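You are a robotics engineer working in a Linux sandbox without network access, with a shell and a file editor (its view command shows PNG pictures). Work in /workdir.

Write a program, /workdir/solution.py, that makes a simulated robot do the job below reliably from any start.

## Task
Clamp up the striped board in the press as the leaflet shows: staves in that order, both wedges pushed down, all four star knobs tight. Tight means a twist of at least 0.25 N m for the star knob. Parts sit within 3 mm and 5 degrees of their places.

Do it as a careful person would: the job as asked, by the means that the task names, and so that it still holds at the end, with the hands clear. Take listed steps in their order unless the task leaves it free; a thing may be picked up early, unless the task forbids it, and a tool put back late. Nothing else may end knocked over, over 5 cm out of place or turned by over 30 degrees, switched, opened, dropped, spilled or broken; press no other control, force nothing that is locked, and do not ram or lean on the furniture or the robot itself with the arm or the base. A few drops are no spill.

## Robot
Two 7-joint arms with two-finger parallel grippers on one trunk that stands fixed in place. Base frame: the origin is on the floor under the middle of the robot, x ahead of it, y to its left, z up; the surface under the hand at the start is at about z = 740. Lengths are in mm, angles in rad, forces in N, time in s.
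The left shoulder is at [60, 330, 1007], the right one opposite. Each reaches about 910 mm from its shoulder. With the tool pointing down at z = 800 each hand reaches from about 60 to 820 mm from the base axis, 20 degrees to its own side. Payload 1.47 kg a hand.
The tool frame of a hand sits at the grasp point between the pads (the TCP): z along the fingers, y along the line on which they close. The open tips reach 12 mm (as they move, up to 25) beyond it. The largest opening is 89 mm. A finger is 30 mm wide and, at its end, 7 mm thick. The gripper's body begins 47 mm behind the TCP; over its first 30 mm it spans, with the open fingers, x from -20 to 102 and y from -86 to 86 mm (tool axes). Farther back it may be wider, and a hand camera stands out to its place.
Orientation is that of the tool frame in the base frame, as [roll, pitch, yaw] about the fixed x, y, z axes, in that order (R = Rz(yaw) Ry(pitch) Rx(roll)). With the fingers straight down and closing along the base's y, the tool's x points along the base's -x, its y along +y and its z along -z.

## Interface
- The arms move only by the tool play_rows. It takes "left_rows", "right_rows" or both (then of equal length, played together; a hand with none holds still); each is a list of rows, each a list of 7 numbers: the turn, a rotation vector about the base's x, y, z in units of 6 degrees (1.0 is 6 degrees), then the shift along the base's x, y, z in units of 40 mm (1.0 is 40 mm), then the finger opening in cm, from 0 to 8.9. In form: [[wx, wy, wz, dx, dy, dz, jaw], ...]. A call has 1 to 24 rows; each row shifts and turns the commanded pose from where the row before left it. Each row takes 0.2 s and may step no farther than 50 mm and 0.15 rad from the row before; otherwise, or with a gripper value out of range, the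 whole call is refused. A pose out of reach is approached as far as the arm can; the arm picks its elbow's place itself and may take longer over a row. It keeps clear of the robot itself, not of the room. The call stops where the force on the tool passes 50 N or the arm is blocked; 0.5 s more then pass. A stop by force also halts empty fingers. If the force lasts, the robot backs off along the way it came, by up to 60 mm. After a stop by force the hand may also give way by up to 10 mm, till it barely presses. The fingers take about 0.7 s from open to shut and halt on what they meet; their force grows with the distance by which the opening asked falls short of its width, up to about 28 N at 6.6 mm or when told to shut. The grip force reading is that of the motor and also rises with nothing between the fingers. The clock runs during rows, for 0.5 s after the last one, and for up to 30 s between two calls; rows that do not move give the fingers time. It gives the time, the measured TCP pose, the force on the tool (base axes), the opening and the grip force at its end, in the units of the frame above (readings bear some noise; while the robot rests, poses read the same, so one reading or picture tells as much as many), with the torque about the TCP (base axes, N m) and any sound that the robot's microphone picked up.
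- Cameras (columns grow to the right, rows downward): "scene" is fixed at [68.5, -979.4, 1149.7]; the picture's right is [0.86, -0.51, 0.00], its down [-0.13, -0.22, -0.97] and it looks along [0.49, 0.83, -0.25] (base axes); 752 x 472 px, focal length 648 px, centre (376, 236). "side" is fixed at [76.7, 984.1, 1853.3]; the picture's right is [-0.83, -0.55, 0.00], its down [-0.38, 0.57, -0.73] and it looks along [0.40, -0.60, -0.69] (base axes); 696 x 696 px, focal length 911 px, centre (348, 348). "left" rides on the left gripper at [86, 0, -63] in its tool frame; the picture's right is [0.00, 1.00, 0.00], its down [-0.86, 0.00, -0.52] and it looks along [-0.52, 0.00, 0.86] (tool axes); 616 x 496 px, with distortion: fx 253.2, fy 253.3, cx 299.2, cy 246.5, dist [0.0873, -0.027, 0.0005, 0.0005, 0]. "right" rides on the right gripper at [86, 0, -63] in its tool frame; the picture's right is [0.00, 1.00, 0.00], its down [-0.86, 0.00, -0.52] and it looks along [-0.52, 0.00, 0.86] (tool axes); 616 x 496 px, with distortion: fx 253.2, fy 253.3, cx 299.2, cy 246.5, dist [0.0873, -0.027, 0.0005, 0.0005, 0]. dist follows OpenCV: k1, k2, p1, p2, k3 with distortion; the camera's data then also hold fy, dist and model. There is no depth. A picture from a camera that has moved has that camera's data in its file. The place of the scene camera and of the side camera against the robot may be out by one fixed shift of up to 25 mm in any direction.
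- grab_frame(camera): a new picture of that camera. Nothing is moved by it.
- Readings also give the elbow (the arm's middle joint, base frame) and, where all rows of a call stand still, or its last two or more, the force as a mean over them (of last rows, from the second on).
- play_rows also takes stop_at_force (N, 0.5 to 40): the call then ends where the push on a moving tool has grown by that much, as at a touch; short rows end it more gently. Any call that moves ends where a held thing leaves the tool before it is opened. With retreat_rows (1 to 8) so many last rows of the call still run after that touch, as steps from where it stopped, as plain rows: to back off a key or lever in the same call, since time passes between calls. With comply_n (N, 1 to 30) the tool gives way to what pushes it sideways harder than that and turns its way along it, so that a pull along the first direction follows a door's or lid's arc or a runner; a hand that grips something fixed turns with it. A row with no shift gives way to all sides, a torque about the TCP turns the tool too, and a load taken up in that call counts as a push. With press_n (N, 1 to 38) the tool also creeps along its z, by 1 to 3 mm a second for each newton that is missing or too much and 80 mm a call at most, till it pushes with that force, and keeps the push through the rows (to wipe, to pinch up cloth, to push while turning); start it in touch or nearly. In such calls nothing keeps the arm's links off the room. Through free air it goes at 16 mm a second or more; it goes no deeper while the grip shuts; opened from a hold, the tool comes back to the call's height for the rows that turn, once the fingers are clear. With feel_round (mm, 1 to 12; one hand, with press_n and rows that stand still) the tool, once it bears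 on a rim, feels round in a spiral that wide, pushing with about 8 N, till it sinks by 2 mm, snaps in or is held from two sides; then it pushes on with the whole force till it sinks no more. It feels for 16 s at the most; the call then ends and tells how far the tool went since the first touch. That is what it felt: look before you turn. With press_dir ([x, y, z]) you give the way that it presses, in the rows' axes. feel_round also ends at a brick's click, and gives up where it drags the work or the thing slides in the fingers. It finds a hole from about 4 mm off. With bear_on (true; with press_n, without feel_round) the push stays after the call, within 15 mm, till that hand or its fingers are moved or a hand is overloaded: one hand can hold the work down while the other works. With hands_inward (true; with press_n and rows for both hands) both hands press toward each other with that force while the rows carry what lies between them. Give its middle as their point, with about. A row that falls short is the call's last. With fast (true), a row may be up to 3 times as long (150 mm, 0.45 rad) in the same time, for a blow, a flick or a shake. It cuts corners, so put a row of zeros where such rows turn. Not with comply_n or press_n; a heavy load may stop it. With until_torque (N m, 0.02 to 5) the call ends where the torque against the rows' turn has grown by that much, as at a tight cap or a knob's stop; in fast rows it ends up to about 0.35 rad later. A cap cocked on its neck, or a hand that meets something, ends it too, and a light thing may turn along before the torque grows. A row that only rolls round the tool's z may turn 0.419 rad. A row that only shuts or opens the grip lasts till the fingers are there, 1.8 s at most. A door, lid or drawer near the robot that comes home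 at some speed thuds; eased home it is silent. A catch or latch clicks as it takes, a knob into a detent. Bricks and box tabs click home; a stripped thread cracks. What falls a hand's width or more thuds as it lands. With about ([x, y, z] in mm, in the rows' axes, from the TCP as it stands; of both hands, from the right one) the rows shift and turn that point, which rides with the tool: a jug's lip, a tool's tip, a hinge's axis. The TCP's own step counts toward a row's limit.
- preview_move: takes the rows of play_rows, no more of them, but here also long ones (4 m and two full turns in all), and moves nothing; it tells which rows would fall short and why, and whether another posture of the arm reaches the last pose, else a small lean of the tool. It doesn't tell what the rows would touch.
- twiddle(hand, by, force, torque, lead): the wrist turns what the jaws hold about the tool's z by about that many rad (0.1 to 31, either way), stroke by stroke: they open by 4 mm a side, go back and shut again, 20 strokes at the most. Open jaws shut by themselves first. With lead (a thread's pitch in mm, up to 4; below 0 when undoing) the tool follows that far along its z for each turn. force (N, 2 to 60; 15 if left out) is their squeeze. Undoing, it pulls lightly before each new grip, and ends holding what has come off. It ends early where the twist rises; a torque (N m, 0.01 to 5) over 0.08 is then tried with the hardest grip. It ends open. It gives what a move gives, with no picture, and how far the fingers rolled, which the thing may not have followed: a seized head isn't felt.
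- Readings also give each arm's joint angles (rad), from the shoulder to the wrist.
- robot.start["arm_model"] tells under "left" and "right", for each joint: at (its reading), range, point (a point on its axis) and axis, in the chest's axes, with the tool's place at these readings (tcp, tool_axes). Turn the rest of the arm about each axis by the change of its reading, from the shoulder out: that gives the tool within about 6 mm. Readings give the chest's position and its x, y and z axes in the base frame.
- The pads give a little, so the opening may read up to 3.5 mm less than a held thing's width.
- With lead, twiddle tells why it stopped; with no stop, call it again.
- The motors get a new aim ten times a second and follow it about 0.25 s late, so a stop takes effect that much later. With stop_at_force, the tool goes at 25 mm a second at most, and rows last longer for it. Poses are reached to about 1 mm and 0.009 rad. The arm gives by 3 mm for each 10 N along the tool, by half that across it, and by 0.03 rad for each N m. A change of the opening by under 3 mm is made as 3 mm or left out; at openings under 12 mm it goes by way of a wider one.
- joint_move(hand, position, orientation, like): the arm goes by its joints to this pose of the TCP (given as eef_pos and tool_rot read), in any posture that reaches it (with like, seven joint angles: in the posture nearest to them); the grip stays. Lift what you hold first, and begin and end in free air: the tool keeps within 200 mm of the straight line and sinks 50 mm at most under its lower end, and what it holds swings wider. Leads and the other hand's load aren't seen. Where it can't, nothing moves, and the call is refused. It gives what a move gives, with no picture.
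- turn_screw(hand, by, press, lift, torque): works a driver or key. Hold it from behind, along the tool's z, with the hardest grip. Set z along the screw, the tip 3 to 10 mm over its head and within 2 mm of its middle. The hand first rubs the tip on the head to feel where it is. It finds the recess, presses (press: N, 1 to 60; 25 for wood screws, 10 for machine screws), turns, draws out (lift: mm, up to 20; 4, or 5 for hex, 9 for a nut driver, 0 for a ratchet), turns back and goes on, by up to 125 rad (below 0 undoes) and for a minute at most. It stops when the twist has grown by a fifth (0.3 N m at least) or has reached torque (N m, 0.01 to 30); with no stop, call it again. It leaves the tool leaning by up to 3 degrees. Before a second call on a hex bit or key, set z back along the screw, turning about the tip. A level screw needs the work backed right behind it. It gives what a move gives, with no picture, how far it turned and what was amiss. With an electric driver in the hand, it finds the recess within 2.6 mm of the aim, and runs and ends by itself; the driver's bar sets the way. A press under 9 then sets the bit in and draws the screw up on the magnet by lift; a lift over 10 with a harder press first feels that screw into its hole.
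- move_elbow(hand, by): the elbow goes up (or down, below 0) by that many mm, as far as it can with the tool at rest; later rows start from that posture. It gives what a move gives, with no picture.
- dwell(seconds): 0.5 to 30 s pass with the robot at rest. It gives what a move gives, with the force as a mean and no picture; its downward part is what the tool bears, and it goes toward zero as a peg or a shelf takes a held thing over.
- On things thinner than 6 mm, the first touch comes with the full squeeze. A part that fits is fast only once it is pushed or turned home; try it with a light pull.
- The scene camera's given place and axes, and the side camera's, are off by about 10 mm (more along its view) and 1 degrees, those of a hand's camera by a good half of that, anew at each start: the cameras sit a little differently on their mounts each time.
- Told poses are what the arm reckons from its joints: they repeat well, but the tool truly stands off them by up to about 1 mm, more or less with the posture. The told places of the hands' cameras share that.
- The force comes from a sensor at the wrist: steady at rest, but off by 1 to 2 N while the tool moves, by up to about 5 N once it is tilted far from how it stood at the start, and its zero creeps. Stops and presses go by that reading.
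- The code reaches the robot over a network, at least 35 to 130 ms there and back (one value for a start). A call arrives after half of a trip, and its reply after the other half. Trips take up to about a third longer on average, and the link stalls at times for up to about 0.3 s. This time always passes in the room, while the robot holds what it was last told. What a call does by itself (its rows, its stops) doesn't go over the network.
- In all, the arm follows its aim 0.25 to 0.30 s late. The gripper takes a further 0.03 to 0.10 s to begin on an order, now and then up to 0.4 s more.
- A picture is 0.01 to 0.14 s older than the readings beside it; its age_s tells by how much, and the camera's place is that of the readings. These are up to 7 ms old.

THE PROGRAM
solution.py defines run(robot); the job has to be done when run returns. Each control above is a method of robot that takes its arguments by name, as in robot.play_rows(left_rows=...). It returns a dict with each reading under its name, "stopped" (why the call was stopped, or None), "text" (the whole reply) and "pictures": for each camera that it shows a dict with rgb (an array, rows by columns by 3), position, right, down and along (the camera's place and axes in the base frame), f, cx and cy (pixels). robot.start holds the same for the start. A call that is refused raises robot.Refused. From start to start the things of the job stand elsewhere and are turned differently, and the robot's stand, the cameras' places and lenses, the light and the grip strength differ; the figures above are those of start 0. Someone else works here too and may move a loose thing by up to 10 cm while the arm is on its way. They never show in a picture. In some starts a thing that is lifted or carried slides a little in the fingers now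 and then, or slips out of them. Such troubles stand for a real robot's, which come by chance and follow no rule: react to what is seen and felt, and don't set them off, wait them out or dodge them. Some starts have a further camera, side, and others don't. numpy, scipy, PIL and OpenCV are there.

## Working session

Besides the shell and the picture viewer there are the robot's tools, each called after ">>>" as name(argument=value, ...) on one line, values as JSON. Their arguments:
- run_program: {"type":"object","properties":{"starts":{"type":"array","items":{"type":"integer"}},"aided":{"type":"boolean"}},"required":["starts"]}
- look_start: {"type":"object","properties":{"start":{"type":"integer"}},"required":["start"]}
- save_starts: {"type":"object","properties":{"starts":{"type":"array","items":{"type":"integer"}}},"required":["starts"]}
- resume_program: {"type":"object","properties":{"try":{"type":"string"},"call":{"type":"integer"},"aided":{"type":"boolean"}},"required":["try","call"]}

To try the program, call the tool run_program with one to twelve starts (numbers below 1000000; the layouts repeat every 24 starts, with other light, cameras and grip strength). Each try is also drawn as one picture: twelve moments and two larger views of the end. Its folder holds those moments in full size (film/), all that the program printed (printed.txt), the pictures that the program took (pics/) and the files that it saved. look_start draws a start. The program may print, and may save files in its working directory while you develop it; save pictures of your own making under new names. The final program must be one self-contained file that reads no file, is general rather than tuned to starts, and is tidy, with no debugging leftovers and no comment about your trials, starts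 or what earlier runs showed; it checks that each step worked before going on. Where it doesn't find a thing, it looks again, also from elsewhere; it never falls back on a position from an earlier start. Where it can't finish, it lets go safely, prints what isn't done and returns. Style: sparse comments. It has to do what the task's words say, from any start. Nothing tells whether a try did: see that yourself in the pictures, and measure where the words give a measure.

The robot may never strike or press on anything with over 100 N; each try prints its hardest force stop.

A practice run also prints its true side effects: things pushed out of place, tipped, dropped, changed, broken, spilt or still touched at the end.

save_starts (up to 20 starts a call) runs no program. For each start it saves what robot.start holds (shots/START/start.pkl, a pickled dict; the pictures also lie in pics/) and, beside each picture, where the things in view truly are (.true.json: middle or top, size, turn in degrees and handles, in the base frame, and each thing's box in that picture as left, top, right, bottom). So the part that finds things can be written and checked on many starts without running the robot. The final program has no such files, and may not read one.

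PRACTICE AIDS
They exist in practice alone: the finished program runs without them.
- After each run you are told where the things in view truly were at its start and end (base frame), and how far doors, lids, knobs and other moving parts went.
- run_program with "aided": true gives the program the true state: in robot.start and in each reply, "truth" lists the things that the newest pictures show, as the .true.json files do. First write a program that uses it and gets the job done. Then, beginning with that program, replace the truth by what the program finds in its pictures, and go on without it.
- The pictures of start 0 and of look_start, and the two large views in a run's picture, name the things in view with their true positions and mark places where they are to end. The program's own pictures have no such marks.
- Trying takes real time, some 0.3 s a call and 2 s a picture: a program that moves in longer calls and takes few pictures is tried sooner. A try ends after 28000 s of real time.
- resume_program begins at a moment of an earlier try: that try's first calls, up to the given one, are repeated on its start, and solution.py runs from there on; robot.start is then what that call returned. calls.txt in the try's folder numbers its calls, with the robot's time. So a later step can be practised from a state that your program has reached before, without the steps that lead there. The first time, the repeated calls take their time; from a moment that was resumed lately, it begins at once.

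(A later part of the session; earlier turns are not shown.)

```bash
cd /workdir; cat src/b_vis.py
```

```text
from a_geo import *
# ---------------------------------------------------------------- pictures

CAMERA = flat(86, 0, -63, pi / 2) @ turned(-rad(31.05), 0, 0)  # in the tool frame
CELL = 2.5
GRID_X, GRID_Y = np.meshgrid(np.arange(200, 1120, CELL), np.arange(-720, 860, CELL), indexing="ij")


class Eye:
    """What is known of one hand camera: how it sits on its mount, and the table's hue in its pictures."""

    def __init__(self):
        self.mount, self.doubt, self.grey = CAMERA, 14, None


class View:
    def __init__(self, picture, eye, tool, gap):
        self.eye, self.tool, self.gap = eye, tool, gap
        self.image = cv2.GaussianBlur(picture["rgb"].astype(np.float32), (0, 0), 0.7)
        self.focal = np.array([picture["f"], picture.get("fy", picture["f"])])
        self.centre = np.array([picture["cx"], picture["cy"]])
        self.lens = np.array(picture.get("dist", np.zeros(5)))
        self.refresh()

    def refresh(self):
        self.pose = self.tool @ self.eye.mount
        self.maps, self.layers = {}, None
        fingers = self.outline(hand_shape(self.gap).corners, inv(self.eye.mount))
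        size = 2 * self.eye.doubt + 1
        self.free = 1 - cv2.dilate(fingers, np.ones((size, size), np.uint8))

    def pixels(self, X):
        """Points in the camera's frame to pixels."""
        z = np.maximum(X[..., 2], 1e-3)
        x, y = X[..., 0] / z, X[..., 1] / z
        r = np.minimum(x * x + y * y, 3.0)
        k1, k2, p1, p2, k3 = self.lens
        gain = 1 + r * (k1 + r * (k2 + r * k3))
        bent = np.stack([x * gain + 2 * p1 * x * y + p2 * (r + 2 * x * x),
                         y * gain + p1 * (r + 2 * y * y) + 2 * p2 * x * y], -1)
        return np.clip(bent * self.focal + self.centre, -5000, 5000)

    def outline(self, bodies, to_camera):
        mask = np.zeros(self.image.shape[:2], np.uint8)
        for corners in bodies:
            X = apply(to_camera, corners)
            if X[:, 2].min() > 5:
                cv2.fillConvexPoly(mask, cv2.convexHull(np.round(self.pixels(X) * 16).astype(np.int32)), 1, shift=4)
        return mask

    def from_above(self, layer, z):
        """A layer of the picture on the grid, as if all that it shows lay at the height z."""
        if z not in self.maps:
            X = apply(inv(self.pose), np.stack([GRID_X, GRID_Y, np.full(GRID_X.shape, z)], -1))
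            uv = self.pixels(X).astype(np.float32)
            uv[np.hypot(X[..., 0], X[..., 1]) > 1.65 * X[..., 2]] = -99
            self.maps[z] = cv2.convertMaps(uv, None, cv2.CV_16SC2)
        return cv2.remap(layer, *self.maps[z], cv2.INTER_LINEAR)

    def colour(self, name):
        """How well each pixel matches a colour, judged against the grey of the table."""
        if self.layers is None:
            logs = np.log(np.maximum(self.image, 0) + 6)
            tone = np.dstack([logs[..., 0] - logs[..., 1], logs[..., 2] - logs[..., 1], logs.max(2)])
            seen = self.from_above(self.free * np.float32(1), TABLE) > 0.99
            seen &= (GRID_X > 300) & (GRID_X < 850) & (abs(GRID_Y - 80) < 480)
            tones = self.from_above(tone, TABLE)[seen]
            if self.eye.grey is None:
                self.eye.grey = np.median(tones, 0)
            like = tones[abs(tones - self.eye.grey)[:, :2].max(1) < 0.04]
            grey = np.median(like, 0) if len(like) > 300 else self.eye.grey
            self.layers = dict(tone=np.moveaxis(tone - grey.astype(np.float32), 2, 0))
        if name not in self.layers:
            self.layers[name] = (COLOURS[name](*self.layers["tone"]) * self.free).astype(np.float32)
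        return self.layers[name]


COLOURS = {  # from log red/green, log blue/green and log brightness
    "padauk": lambda r, b, v: ramp(r, 0.3, 0.45),
    "walnut": lambda r, b, v: ramp(r, 0.06, 0.14) * ramp(r, 0.45, 0.33) * ramp(b, -0.5, -0.35) * ramp(v, 0.2, 0.08),
    "ash": lambda r, b, v: ramp(v, 0.08, 0.25) * ramp(r, 0.16, 0.1) * ramp(r, -0.15, -0.08) * ramp(b, -0.3, -0.2),
    "bar": lambda r, b, v: ramp(b - r, 0.2, 0.45),
    "wedge": lambda r, b, v: ramp(b + r, -0.25, -0.45) * ramp(r, 0.45, 0.3),
    "knob": lambda r, b, v: ramp(v, -0.05, -0.35) * ramp(abs(r - b), 0.3, 0.18),
    "pine": lambda r, b, v: ramp(r - b, 0.1, 0.25) * ramp(v, 0.03, 0.2) * ramp(r, 0.35, 0.25) * ramp(b, -0.6, -0.45),
    "paper": lambda r, b, v: ramp(v, 0.08, 0.22) * ramp(abs(r - b), 0.2, 0.1),
    "table": lambda r, b, v: ramp(np.hypot(r, b), 0.1, 0.06) * ramp(v, 0.25, 0.15) * ramp(v, -0.6, -0.4),
}


def hidden(solids, eye, X):
    out = np.zeros(len(X), bool)
    for normals, offsets in solids:
        speed = (X - eye) @ normals.T
        with np.errstate(divide="ignore", invalid="ignore"):
            t = (offsets - 0.3 - normals @ eye) / speed
        out |= np.where(speed < 0, t, 0).max(1).clip(0) < np.where(speed > 0, t, 1).min(1)
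    return out


def edge_points(shape, view, to_camera, others):
    """Points along the shape's visible edges: (point, pixel, direction in the picture, weight)."""
    eye = inv(to_camera)[:3, 3]
    a, along = shape.ends[:, 0], shape.ends[:, 1] - shape.ends[:, 0]
    ray = eye - a - along / 2
    distance = norm(ray, axis=1)
    ray /= distance[:, None]
    facing = np.einsum("eij,ej->ei", shape.normals, ray)
    sharp = (shape.normals[:, 0] * shape.normals[:, 1]).sum(1) < 0.7
    shown = np.where(sharp, facing.max(1) > 0.05, facing.prod(1) < 0)
    span = norm(np.cross(along, ray), axis=1) * view.focal[0] / distance / 5
    count = np.where(shown, np.clip(np.round(span), 1, 60), 0).astype(int)
    e = np.repeat(np.arange(len(count)), count)
    t = (np.arange(len(e)) - np.repeat(np.cumsum(count) - count, count) + 0.5) / count[e]
    X = a[e] + along[e] * t[:, None]
    seen = apply(to_camera, X)
    uv = view.pixels(seen)
    size = np.array(view.free.shape[::-1])
    cell = np.clip(uv, 0, size - 1).astype(int)
    ok = (uv > 4).all(1) & (uv < size - 5).all(1) & ((view.free[cell[:, 1], cell[:, 0]] > 0) | (shape is PADS))
    ok &= (seen[:, 2] > 20) & (np.hypot(seen[:, 0], seen[:, 1]) < 1.65 * seen[:, 2])
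    ok[ok] = ~hidden(shape.solids, eye, X[ok])
    for thing in others:
        local = inv(thing.pose) @ view.pose
        ok[ok] = ~hidden(thing.kind.shape.solids, local[:3, 3], apply(local, seen[ok]))
    e, X, uv = e[ok], X[ok], uv[ok]
    tangent = view.pixels(apply(to_camera, X + 0.1 * along[e] / norm(along[e], axis=1)[:, None])) - uv
    tangent /= norm(tangent, axis=1)[:, None] + 1e-9
    return X, uv, tangent, np.minimum(span[e] / count[e], 1) * shape.weights[e]


def nearest_edges(view, uv, tangent, reach):
    """Looks across each edge point for the picture's edge: (direction, offset, strength from 0 to 1)."""
    across = np.c_[-tangent[:, 1], tangent[:, 0]]
    steps = np.arange(-reach - 1.5, reach + 1.6, 0.5)
    profile = 0
    for side in (-1.5, 0, 1.5):
        line = ((uv + side * tangent)[:, None] + steps[:, None] * across[:, None]).astype(np.float32)
        profile = profile + cv2.remap(view.image, line, None, cv2.INTER_CUBIC, borderMode=cv2.BORDER_REPLICATE) / 3
    slope, steps = norm(profile[:, 2:] - profile[:, :-2], axis=2), steps[2:-2]
    before, here, after = slope[:, :-2], slope[:, 1:-1], slope[:, 2:]
    merit = ((here >= before) & (here > after)) * np.minimum(here, 25) * np.exp(-0.5 * (steps / (0.6 * reach)) ** 2)
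    best = np.arange(len(uv)), merit.argmax(1)
    found = merit[best] > 0
    bend = np.minimum(before[best] - 2 * here[best] + after[best], -1e-6)
    offset = steps[best[1]] + found * 0.25 * (before[best] - after[best]) / bend
    return across, offset, found * ramp(here[best], 3, 12)


def fit_edges(shapes, views, to_cameras, sigma, reaches, others=(), seeds=None):
    """Finds the parameters x, about 0 within sigma, for which to_cameras(x) lays each shape on its view's edges.

    Returns x, the share of the visible edges that the pictures bear out, and how much edge is visible.
    """
    sigma = np.array(sigma, float)
    x, axes = np.zeros(len(sigma)), np.eye(len(sigma))[sigma > 0]
    stiffness = 1 / sigma[sigma > 0] ** 2
    for reach in reaches:
        matches = []
        for i, (shape, view, C) in enumerate(zip(shapes, views, seeds or to_cameras(x))):
            X, uv, tangent, weight = edge_points(shape, view, C, others)
            if len(X):
                across, offset, strength = nearest_edges(view, uv, tangent, reach)
                matches.append((i, X, across, uv + across * offset[:, None], weight, strength))
        if not matches:
            return x, 0.0, 0.0

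        def misses(y):
            C = to_cameras(y)
            return np.concatenate([((views[i].pixels(apply(C[i], X)) - goal) * across).sum(1)
                                   for i, X, across, goal, _, _ in matches])

        weight, strength = (np.concatenate([m[k] for m in matches]) for k in (4, 5))
        miss = misses(x)
        slope = np.array([(misses(x + 0.01 * axis) - miss) / 0.01 for axis in axes]).T
        left = np.zeros(len(miss)) if seeds else miss
        for _ in range(6):
            w = weight * strength / (1 + (left / max(0.5, reach / 4)) ** 2) ** 2
            step = -np.linalg.solve((slope.T * w) @ slope + np.diag(stiffness), (slope.T * w) @ miss + stiffness * (axes @ x))
            left = miss + slope @ step
        x, seeds = x + step @ axes, None
    return x, float((weight * ramp(strength, 0, 0.4) * ramp(abs(left), 1.5, 0.7)).sum() / weight.sum()), float(weight.sum())


ON_TABLE = (15, 15, 0, 0, 0, 20)


def refit(kind, pose, views, others=(), sigma=ON_TABLE, reaches=(8, 6, 4, 3, 2), axes=np.eye(3)):
    """Returns the fitted pose, its support from 0 to 1, and how much edge is visible. Sigma is along the axes."""
    centre = frame(axes, pose[:3, 3])
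    rest, cameras = inv(centre) @ pose, [inv(view.pose) @ centre for view in views]
    x, support, amount = fit_edges([kind.shape] * len(views), views, lambda x: [C @ nudge(x) @ rest for C in cameras],
                                   sigma, reaches, others)
    return centre @ nudge(x) @ rest, support, amount


def colour_map(views, name, z):
    """The colour on the grid as the views agree on it, and where any of them sees."""
    total, weight = 0, 0
    for view in views:
        x, y, height = view.pose[:3, 3] - (0, 0, z)
        near = (height ** 2 / ((GRID_X - x) ** 2 + (GRID_Y - y) ** 2 + height ** 2)) ** 2
        total = total + near * view.from_above(view.colour(name), z)
        weight = weight + near * view.from_above(view.free * np.float32(1), z)
    return (total / np.maximum(weight, 1e-6)).astype(np.float32), (weight > 0.02).astype(np.float32)


def footprint(kind, pose, grow=0):
    """The grid cells that a thing covers."""
    mask = np.zeros(GRID_X.shape, np.uint8)
    xy = (apply(pose, kind.corners)[:, :2] - (GRID_X[0, 0], GRID_Y[0, 0])) / CELL
    cv2.fillConvexPoly(mask, cv2.convexHull(np.round(xy[:, ::-1]).astype(np.int32)), 1)
    size = 2 * int(abs(grow) / CELL) + 1
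    return (cv2.dilate if grow > 0 else cv2.erode)(mask, cv2.getStructuringElement(cv2.MORPH_ELLIPSE, (size, size))) > 0


def stencil(patches, yaw):
    """A filter from rectangles (x0, x1, y0, y1, weight), turned about the origin; later ones cover earlier ones."""
    n = int(max(np.hypot(max(map(abs, p[:2])), max(map(abs, p[2:4]))) for p in patches) / CELL) + 1
    gx, gy = np.mgrid[-n:n + 1, -n:n + 1] * CELL
    x, y = gx * np.cos(yaw) + gy * np.sin(yaw), gy * np.cos(yaw) - gx * np.sin(yaw)
    out = np.zeros(x.shape, np.float32)
    for x0, x1, y0, y1, weight in patches:
        out[(x >= x0) & (x <= x1) & (y >= y0) & (y <= y1)] = weight
    return np.maximum(out, 0) / np.maximum(out, 0).sum() - np.minimum(out, 0) / min(np.minimum(out, 0).sum(), -1) * 0.7


def matches(layer, patches, yaws, count, least, apart):
    """The best places (x, y, yaw) for a stencil on a layer of the grid."""
    best, turn = np.full(layer.shape, -1, np.float32), np.zeros(layer.shape)
    for yaw in yaws:
        score = cv2.filter2D(layer, -1, stencil(patches, yaw), borderType=cv2.BORDER_CONSTANT)
        turn[score > best] = yaw
        best = np.maximum(best, score)
    places = []
    while len(places) < count and best.max() > least:
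        cell = np.unravel_index(best.argmax(), best.shape)
        x, y, yaw = GRID_X[cell], GRID_Y[cell], turn[cell]
        places.append((x, y, yaw))
        dx, dy = GRID_X - x, GRID_Y - y
        best[(abs(dx * np.cos(yaw) + dy * np.sin(yaw)) < apart[0]) & (abs(dy * np.cos(yaw) - dx * np.sin(yaw)) < apart[1])] = -1
    return places


PRESS_STENCIL = [(-220, 44, -149, 149, -1), (0, 30, -135, 135, 1), (-142, 0, -135, -112, 1), (-142, 0, 112, 135, 1),
                 (-204, -164, -62, -22, 1), (-204, -164, 22, 62, 1)]


def find_press(views, near=None):
    layer, _ = colour_map(views, "pine", TABLE + 33)
    yaws = rad(np.arange(-40, 41, 5))
    if near is not None:
        layer, yaws = layer * footprint(PRESS, near, 45), [heading(near[:3, 0])]
    fits = [refit(PRESS, flat(x, y, TABLE, yaw), views, sigma=(15, 15, 6, 1, 1, 5), reaches=(10, 8, 6, 4, 3, 2))
            for x, y, yaw in matches(layer, PRESS_STENCIL, yaws, 3 if near is None else 1, 0.1, (20, 20))]
    pose, support, _ = max(fits, key=lambda fit: fit[1], default=(None, 0, 0))
    return pose if support > 0.4 else None


def calibrate(views, seen):
    """Fits the press and both camera mounts together. Seen holds the press's pose as each view shows it."""
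    eyes = list(dict.fromkeys(view.eye for view in views))
    press = flat(*np.mean(seen, 0)[:2, 3], TABLE, heading(np.mean(seen, 0)[:3, 0]))
    seeds = [inv(view.pose) @ pose for view, pose in zip(views, seen)]

    def to_cameras(x):
        from_tool = {eye: inv(eye.mount @ nudge(x[6 + 6 * i:])) for i, eye in enumerate(eyes)}
        return ([from_tool[view.eye] @ inv(view.tool) @ press @ nudge(x) for view in views]
                + [from_tool[view.eye] for view in views])

    sigma = (30, 30, 0, 0, 0, 10) + (6, 6, 6, 1, 1, 1) * len(eyes)
    for shapes in ([PRESS.shape], [PRESS.shape, PADS]):
        shapes = [shape for shape in shapes for _ in views]
        x, support, _ = fit_edges(shapes, views * 2, to_cameras, sigma, (4, 5, 4, 3, 2), seeds=seeds)
        press, seeds = press @ nudge(x), None
        for i, eye in enumerate(eyes):
            eye.mount, eye.doubt = eye.mount @ nudge(x[6 + 6 * i:]), 3
    return press, support


def find_table(views, press):
    """The grid cells of the table top."""
    grey = (colour_map(views, "table", TABLE)[0] > 0.5) | footprint(PRESS, press, 10)
    grey = cv2.morphologyEx(grey.astype(np.uint8), cv2.MORPH_OPEN, np.ones((5, 5), np.uint8))
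    labels = cv2.connectedComponents(grey)[1]
    top = labels == np.median(labels[footprint(PRESS, press)])
    mask = np.zeros_like(grey)
    return (cv2.fillConvexPoly(mask, cv2.convexHull(cv2.findNonZero(top.astype(np.uint8))), 1) > 0) & (GRID_X > 245)


def find_leaflet(views, press):
    layer = colour_map(views, "paper", TABLE)[0] * (GRID_X > press[0, 3] + 40)
    places = matches(layer, [(-20, 40, -240, 240, -1), (0, 40, -210, 210, 1)], rad(np.arange(-30, 31, 2)), 4, 0.1, (15, 30))
    fits = [refit(LEAFLET, flat(x, y, TABLE, yaw), views, sigma=(15, 30, 0, 0, 0, 5), reaches=(14, 10, 8, 6, 4, 3, 2))
            for x, y, yaw in places]
    pose, support, _ = max(fits, key=lambda fit: fit[1], default=(None, 0, 0))
    return pose if support > 0.4 else None


def colour_match(kind, pose, views, others):
    """How much of the thing's outline has its colour, less how much of that colour lies just outside."""
    inside, outside = [np.zeros(0)], [np.zeros(0)]
    for view in views:
        to_camera = inv(view.pose)
        body = view.outline([kind.corners], to_camera @ pose)
        if body.any():
            rim = cv2.dilate(body, np.ones((9, 9), np.uint8)) > cv2.dilate(body, np.ones((3, 3), np.uint8))
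            clear = view.free > 0
            for thing in others:
                if thing.kind is kind:
                    rim &= view.outline([kind.corners], to_camera @ thing.pose) == 0
            colour = view.colour("pine" if kind is HOLDER else kind.name)
            inside.append(colour[(body > 0) & clear])
            outside.append(colour[rim & clear])
    inside, outside = np.concatenate(inside), np.concatenate(outside)
    return inside.sum() / max(len(inside), 20) - outside.sum() / max(len(outside), 20)


def judge(kind, guesses, views, others, **options):
    """Fits each guess and returns the best: (merit from 0 to 1, pose)."""
    best = (0.0, guesses[0])
    for guess in guesses:
        pose, support, amount = refit(kind, guess, views, others, **options)
        if amount > 6 and support > 0.3:
            merit = 0.6 * support + 0.4 * colour_match(kind, pose, views, others)
            best = max(best, (merit, pose), key=lambda pair: pair[0])
    return best


def showing(views, point, count=3):
    """The views that show a point best."""
    def worth(view):
        X = apply(inv(view.pose), point)
        u, v = view.pixels(X).astype(int)
        height, width = view.free.shape
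        return X[2] / (X @ X) if X[2] > 0 and 10 < u < width - 10 and 10 < v < height - 10 and view.free[v, u] else 0

    return [view for view in sorted(views, key=worth, reverse=True)[:count] if worth(view)]


def find_parts(kind, views, area, others, count):
    """Up to count things of a kind within an area of the grid, the surest first."""
    length, width, height = 2 * kind.half
    holders = [thing for thing in others if thing.kind is HOLDER] if kind is KNOB else []
    long = length > 100
    patches = [(-length / 2 - 10, length / 2 + 10, -width / 2 - 10, width / 2 + 10, -1),
               (-length / 2, length / 2, -width / 2, width / 2, 1)]
    layer = colour_map(views, "pine" if kind is HOLDER else kind.name, TABLE + (36 if holders or kind is WEDGE else 20))[0]
    places = matches(layer * area, patches, rad(np.arange(0, 180, 4)) if long else [0], count + (10 if kind is KNOB else 3), 0.12,
                     (length * 0.75, width * 0.75))
    found = []
    for x, y, yaw in places:
        yaws = [yaw] if long else rad(np.arange(0, 360, 30) if kind is WEDGE else (0, 20, 40))
        rise = 20 * any((abs(apply(inv(holder.pose), (x, y, TABLE))[:2]) < HOLDER.half[:2]).all() for holder in holders)
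        guesses = [flat(x, y, rise, a) @ kind.rests[0] for a in yaws]
        found.append(judge(kind, guesses, showing(views, (x, y, TABLE + height)), others))
    things = []
    for merit, pose in sorted(found, key=lambda pair: -pair[0]):
        if merit > 0.45 and all((abs(apply(inv(t.pose), pose[:3, 3]))[:2] > 1.6 * kind.half[:2]).any() for t in things):
            things.append(Thing(kind, pose))
            note('found', kind.name, merit, pose)
    return things[:count]
```

```bash
cd /workdir; cat src/d_plan.py; cat dev/harness.py; cat dev/load.py; cat lg.sh
```

```text
from c_arm import *
# ---------------------------------------------------------------- planning

def clearance(poses, shape, things):
    """For each pose of the shape, its least distance from the things and the table, up to 20 mm."""
    boxes = np.asarray(poses)[:, None] @ shape.box_poses
    turns, centres, halves = boxes[..., :3, :3], boxes[..., :3, 3], shape.box_halves
    least = np.minimum((centres[..., 2] - (abs(turns[..., 2, :]) * halves).sum(-1)).min(1) - TABLE, 20)
    for thing in things:
        for box, half in zip(thing.pose @ thing.kind.shape.box_poses, thing.kind.shape.box_halves):
            offset = (centres - box[:3, 3]) @ box[:3, :3]
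            extent = (abs(box[:3, :3].T @ turns) @ halves[..., None])[..., 0]
            n, m = np.nonzero((abs(offset) - half - extent).max(-1) < 20)
            if len(n):
                own = np.swapaxes(box[:3, :3].T @ turns[n, m], 1, 2)
                crossed = np.cross(own[:, :, None], np.eye(3)).reshape(-1, 9, 3)
                crossed /= norm(crossed, axis=2, keepdims=True) + 1e-6
                axes = np.concatenate([np.broadcast_to(np.eye(3), own.shape), own, crossed], 1)
                gaps = (abs(axes @ offset[n, m][..., None]) - abs(axes @ np.swapaxes(own, 1, 2)) @ halves[m][..., None])[..., 0]
                np.minimum.at(least, n, (gaps - abs(axes) @ half).max(1))
    return least


TILTS = rad(np.array([0, 4, 8, 12, 16, 20, 25, 30, 35, 40, 45, 50, 55]))
PAD_X, PAD_BACK = (a.ravel() for a in np.meshgrid(np.linspace(-15, 15, 16), np.linspace(0, 40, 21)))


def grasp(kind, up, closing, tilt, depth, offset=0.0):
    """A tool pose in the thing's frame, with the pads' lowest corner at a depth under the thing's top."""
    ahead = np.cross(up, closing)
    z = np.sin(tilt) * ahead - np.cos(tilt) * up
    pad_z = finger_reach(grip_width(kind, closing)) - PAD_BACK
    low, forward = pad_z * np.cos(tilt) - PAD_X * np.sin(tilt), pad_z * np.sin(tilt) + PAD_X * np.cos(tilt)
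    under = low - low.max() + depth
    middle = forward[(under >= 0) & (under <= 12)].mean()
    origin = up * (abs(up) @ kind.half - depth + low.max()) + ahead * (offset - middle)
    return frame(np.array([np.cross(closing, z), closing, z]).T, origin)


def grip_width(kind, closing):
    return 38.0 if kind is KNOB else 2 * abs(closing) @ kind.half


def grasps(kind, pose, square=True):
    """Grasps of a thing as it lies: (tool poses in its frame, widths, costs). Unless square, a wedge is taken any way."""
    axis = np.argmax(abs(pose[2, :3]))
    up = np.eye(3)[axis] * np.sign(pose[2, axis])
    if kind is KNOB or (kind is WEDGE and not square):
        closings = circle(0, 0, 0, 1, 36)
    else:
        closings = [sign * np.eye(3)[1 if axis != 1 else 2] for sign in (-1, 1)]
    long = kind.half[0] > 50
    depths = {8: 2, 13: 0.6, 18: 0} if long else {18: 0} if kind is KNOB else {22: 0}
    poses, widths, costs = [], [], []
    for closing in closings:
        for tilt in TILTS:
            for depth, depth_cost in depths.items():
                for offset in (-70, -50, -25, 0, 8, 16, 24, 40, 60) if long else (0,):
                    G = grasp(kind, up, closing, tilt, depth + 4 * np.sin(tilt) * long * (depth < 18), offset)
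                    cost = 7 * tilt + depth_cost + 0.05 * abs(offset)
                    if long:
                        end = apply(inv(G @ CAMERA), np.cross(up, closing) * kind.half[0] + up * 11)
                        cost += 5 * ramp(-end[1] / max(end[2], 1), 0.72, 0.9)
                    if kind is WEDGE:
                        cost += 3 * abs(closing[0] * closing[1])
                    poses.append(G), widths.append(grip_width(kind, closing)), costs.append(cost)
    return np.array(poses), np.array(widths), np.array(costs)


def strain(arm, tools):
    """The cost of working at these tool poses, for being near the arm's limits."""
    cost = 0.12 * np.maximum(arm.stretch(tools) - 615, 0) + 3 * np.maximum(abs(arm.twist(tools)) - 2, 0)
    return np.where(arm.reaches(tools), cost, np.inf)


def crowding(tools, opening, things):
    room = clearance(tools, hand_shape(opening), things)
    return np.where(room > 1.2, 2 * np.maximum(3.5 - room, 0), np.inf)


class Picks:
    """The ways in which an arm can take hold of a thing, each with the opening to come down with."""

    def __init__(self, arm, thing, others, square=True):
        self.arm, self.thing, self.others = arm, thing, others
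        poses, widths, costs = grasps(thing.kind, thing.pose, square)
        costs = costs + strain(arm, thing.pose @ poses)
        ok = np.isfinite(costs)
        poses, widths, costs = poses[ok], widths[ok], costs[ok]
        extra, openings = np.full(len(costs), np.inf), np.zeros(len(costs))
        for width in set(np.ceil(widths / 2) * 2):
            for play, play_cost in ((20, 0), (12, 0.7), (7, 2.5)):
                i = np.flatnonzero((np.ceil(widths / 2) * 2 == width) & (extra > play_cost))
                if len(i):
                    cost = crowding(thing.pose @ poses[i], width + play, others) + play_cost
                    better = cost < extra[i]
                    extra[i[better]], openings[i[better]] = cost[better], width + play
        ok = np.isfinite(extra)
        self.poses, self.widths, self.openings, self.costs = poses[ok], widths[ok], openings[ok], (costs + extra)[ok]

    def plan(self, goals):
        """The cheapest pick that also sets the thing on one of the goals, which are (pose, cost), or None."""
        best = best_put(self.arm, self.thing.kind, self.poses, self.widths, self.costs, goals, self.others)
        if best:
            cost, i, goal = best
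            return Plan(self.arm, self.thing, cost, self.poses[i], self.widths[i], self.openings[i], goals)


def best_put(arm, kind, holds, widths, costs, goals, others):
    """Of the holds (tool poses in the thing's frame) and the goals, the best pair: (cost, hold's index, thing's pose)."""
    if not len(holds):
        return None
    poses = np.array([pose @ twin for pose, _ in goals for twin in kind.twins])
    tools = poses[:, None] @ holds
    total = np.repeat([cost for _, cost in goals], len(kind.twins))[:, None] + costs + strain(arm, tools)
    if kind is KNOB:
        total -= 0.3 * arm.twist(tools)
    order = np.argsort(total, axis=None)[:min(np.isfinite(total).sum(), 2400)]
    best = None
    for start in range(0, len(order), 150):
        g, i = np.unravel_index(order[start:start + 150], total.shape)
        if best and best[0] <= total[g[0], i[0]]:
            break
        cost = total[g, i] + crowding(tools[g, i], widths[i].max() + 3, others)
        k = cost.argmin()
        if cost[k] < (best[0] if best else np.inf):
            best = cost[k], i[k], poses[g[k]]
    return best


class Plan:
    def __init__(self, arm, thing, cost, hold, width, opening, goals):
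        self.arm, self.thing, self.cost, self.hold, self.width, self.opening, self.goals = arm, thing, cost, hold, width, opening, goals
        self.final = True

    @property
    def tool(self):
        return self.thing.pose @ self.hold
import sys,os,glob,pickle,builtins,time,json,traceback,cv2,numpy as np
from scipy.spatial.transform import Rotation
np.set_printoptions(precision=1,suppress=True,linewidth=220)
class H: J=False; f=None; t=0; n=0; truth={}; nview=0; M=None
def fmt(a):
    if isinstance(a,np.ndarray) and a.shape==(4,4):
        if a[2,2]<-0.3 and a[2,3]>700:
            y,s=H.M.yaw_and_swing(a); return '<%.1f %.1f %.1f y%.1f t%.1f>'%(*a[:3,3],np.degrees(y),np.degrees(np.linalg.norm(s)))
        return '<%.1f %.1f %.1f | %.1f %.1f %.1f>'%(*a[:3,3],*Rotation.from_matrix(a[:3,:3]).as_euler('xyz',degrees=True))
    if isinstance(a,(float,np.floating)): return '%.2f'%a
    return str(a)
def note(tag,*a):
    if H.f is None: return
    if tag=='view':
        v,job=a; im=cv2.resize(v.image.clip(0,255).astype(np.uint8)[...,::-1],None,fx=1.5,fy=1.5,interpolation=cv2.INTER_CUBIC)
        for t in job.things:
            X,uv,_,_=H.M.edge_points(t.kind.shape,v,np.linalg.inv(v.pose)@t.pose,[o for o in job.things if o is not t])
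            for p in uv: cv2.circle(im,(int(((p[0]+.5)*1.5-.5)*16),int(((p[1]+.5)*1.5-.5)*16)),12,(255,0,255),-1,cv2.LINE_AA,4)
        cv2.imwrite('v%04d.jpg'%H.n,im); a=('v%04d.jpg'%H.n,)
    print('%4d %6.1f'%(H.n,H.t),tag,*map(fmt,a),file=H.f,flush=True)
builtins.note=note
class Proxy:
    def __init__(s,r): s.r=r; s.start=r.start; s.Refused=r.Refused
    def __getattr__(s,name):
        def call(**kw):
            r=getattr(s.r,name)(**kw); H.n+=1; H.t=r.get('time_s',H.t)
            for t in r.get('truth') or []: pass
            if name=='grab_frame':
                H.truth=r.get('truth') or []; print('%4d %6.1f   . grab'%(H.n,H.t),kw['camera'],file=H.f,flush=True)
                p=r['pictures'][kw['camera']]; pickle.dump(({k:v for k,v in p.items() if k!='rgb'},H.last,H.truth),open('g%04d.pkl'%H.n,'wb')); cv2.imwrite('g%04d.png'%H.n,p['rgb'][...,::-1])
            else:
                H.last={k:v for k,v in r.items() if k not in('pictures','text','truth')}
                h='left' if 'left_rows' in kw or kw.get('hand')=='left' else 'right'; T=np.eye(4); T[:3,:3]=Rotation.from_euler('xyz',r[h+'_tool_rot']).as_matrix(); T[:3,3]=r[h+'_eef_pos']
                extra=[l for l in r['text'].split('\n') if any(w in l for w in('sound','heard','short','microphone'))]
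                print('%4d %6.1f   .'%(H.n,H.t),h[0],len(kw.get(h+'_rows',[])),fmt(T),'F',np.array(r[h+'_contact_force']),'T %.2f %.2f %.2f'%tuple(r[h+'_wrist_torque']),'g',r[h+'_finger_gap'],'J'+','.join('%.1f'%q for q in r[h+'_joint angles']) if H.J else '',{k:v for k,v in kw.items() if 'rows' not in k} or '',r['stopped'] or '',*extra,file=H.f,flush=True)
            return r
        return call
def save(job,k):
    names={t.kind:t.kind.name for t in job.things}
    pickle.dump(dict(things=[(t.kind.name,t.pose,t.loose) for t in job.things],table=job.table,packed=job.packed,eyes=[vars(a.eye) for a in job.arms],aims=[(a.aim,a.opening) for a in job.arms],active=job.active and job.active.side,n=H.n,k=k),open('state%02d.pkl'%k,'wb'))
def restore(job,path):
    M=H.M; s=pickle.load(open(path,'rb')); K={k.name:k for k in [*M.STOCK,M.HOLDER,M.PRESS,M.LEAFLET]}
    for n,p,l in s['things']: job.things.append(M.Thing(K[n],p)); job.things[-1].loose=l
    job.press=job.things[0]; job.table=s['table']; job.packed=s['packed']; H.n=s['n']
    for a,e,(aim,o) in zip(job.arms,s['eyes'],s['aims']): vars(a.eye).update(e); a.aim=aim; a.opening=o
    job.active={'left':job.left,'right':job.right}.get(s['active']); return s['k']
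def start(robot,M):
    H.M=M; H.f=open('log.txt','w'); return Proxy(robot)
from off import *
from harness import *
import e_job as M
from e_job import *
H.M=M
class Fake:
    start=pickle.load(open('/workdir/shots/0/start.pkl','rb'))
def rundir(run): return glob.glob(f'/workdir/runs/{run}*')[0] if '/' not in run else run
def world(run,k):
    job=M.Job(Fake); restore(job,f'{rundir(run)}/state{k:02d}.pkl'); return job
def view(run,n,job):
    d=rundir(run); p,r,truth=pickle.load(open(f'{d}/g{n:04d}.pkl','rb')); p['rgb']=cv2.imread(f'{d}/g{n:04d}.png')[...,::-1].copy()
    h=min(('left','right'),key=lambda h:norm(np.array(p['position'])-r[h+'_eef_pos']))
    v=View(p,getattr(job,h).eye,frame(Rotation.from_euler('xyz',r[h+'_tool_rot']).as_matrix(),r[h+'_eef_pos']),r[h+'_finger_gap']); v.truth=truth; v.hand=h; v.rgb=p['rgb']; return v
def shots(run): return sorted(int(f[-8:-4]) for f in glob.glob(rundir(run)+'/g*.pkl'))
#!/bin/bash
# usage: lg.sh run from to
awk -v a=$2 -v b=$3 '$1+0>=a && $1+0<=b' /workdir/runs/$1/log.txt | grep -v -e ' grab ' -e ' view ' | sed -e "s/stopped in row \([0-9]*\) ([a-z]* hand): the/STOP\1/" -e "s/force on the tool changed by as much as was asked/force/" -e "s/; the commanded pose is now the measured one//" -e "s/stop_at_force/saf/" -e 's/  */ /g' | cut -c1-190
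```

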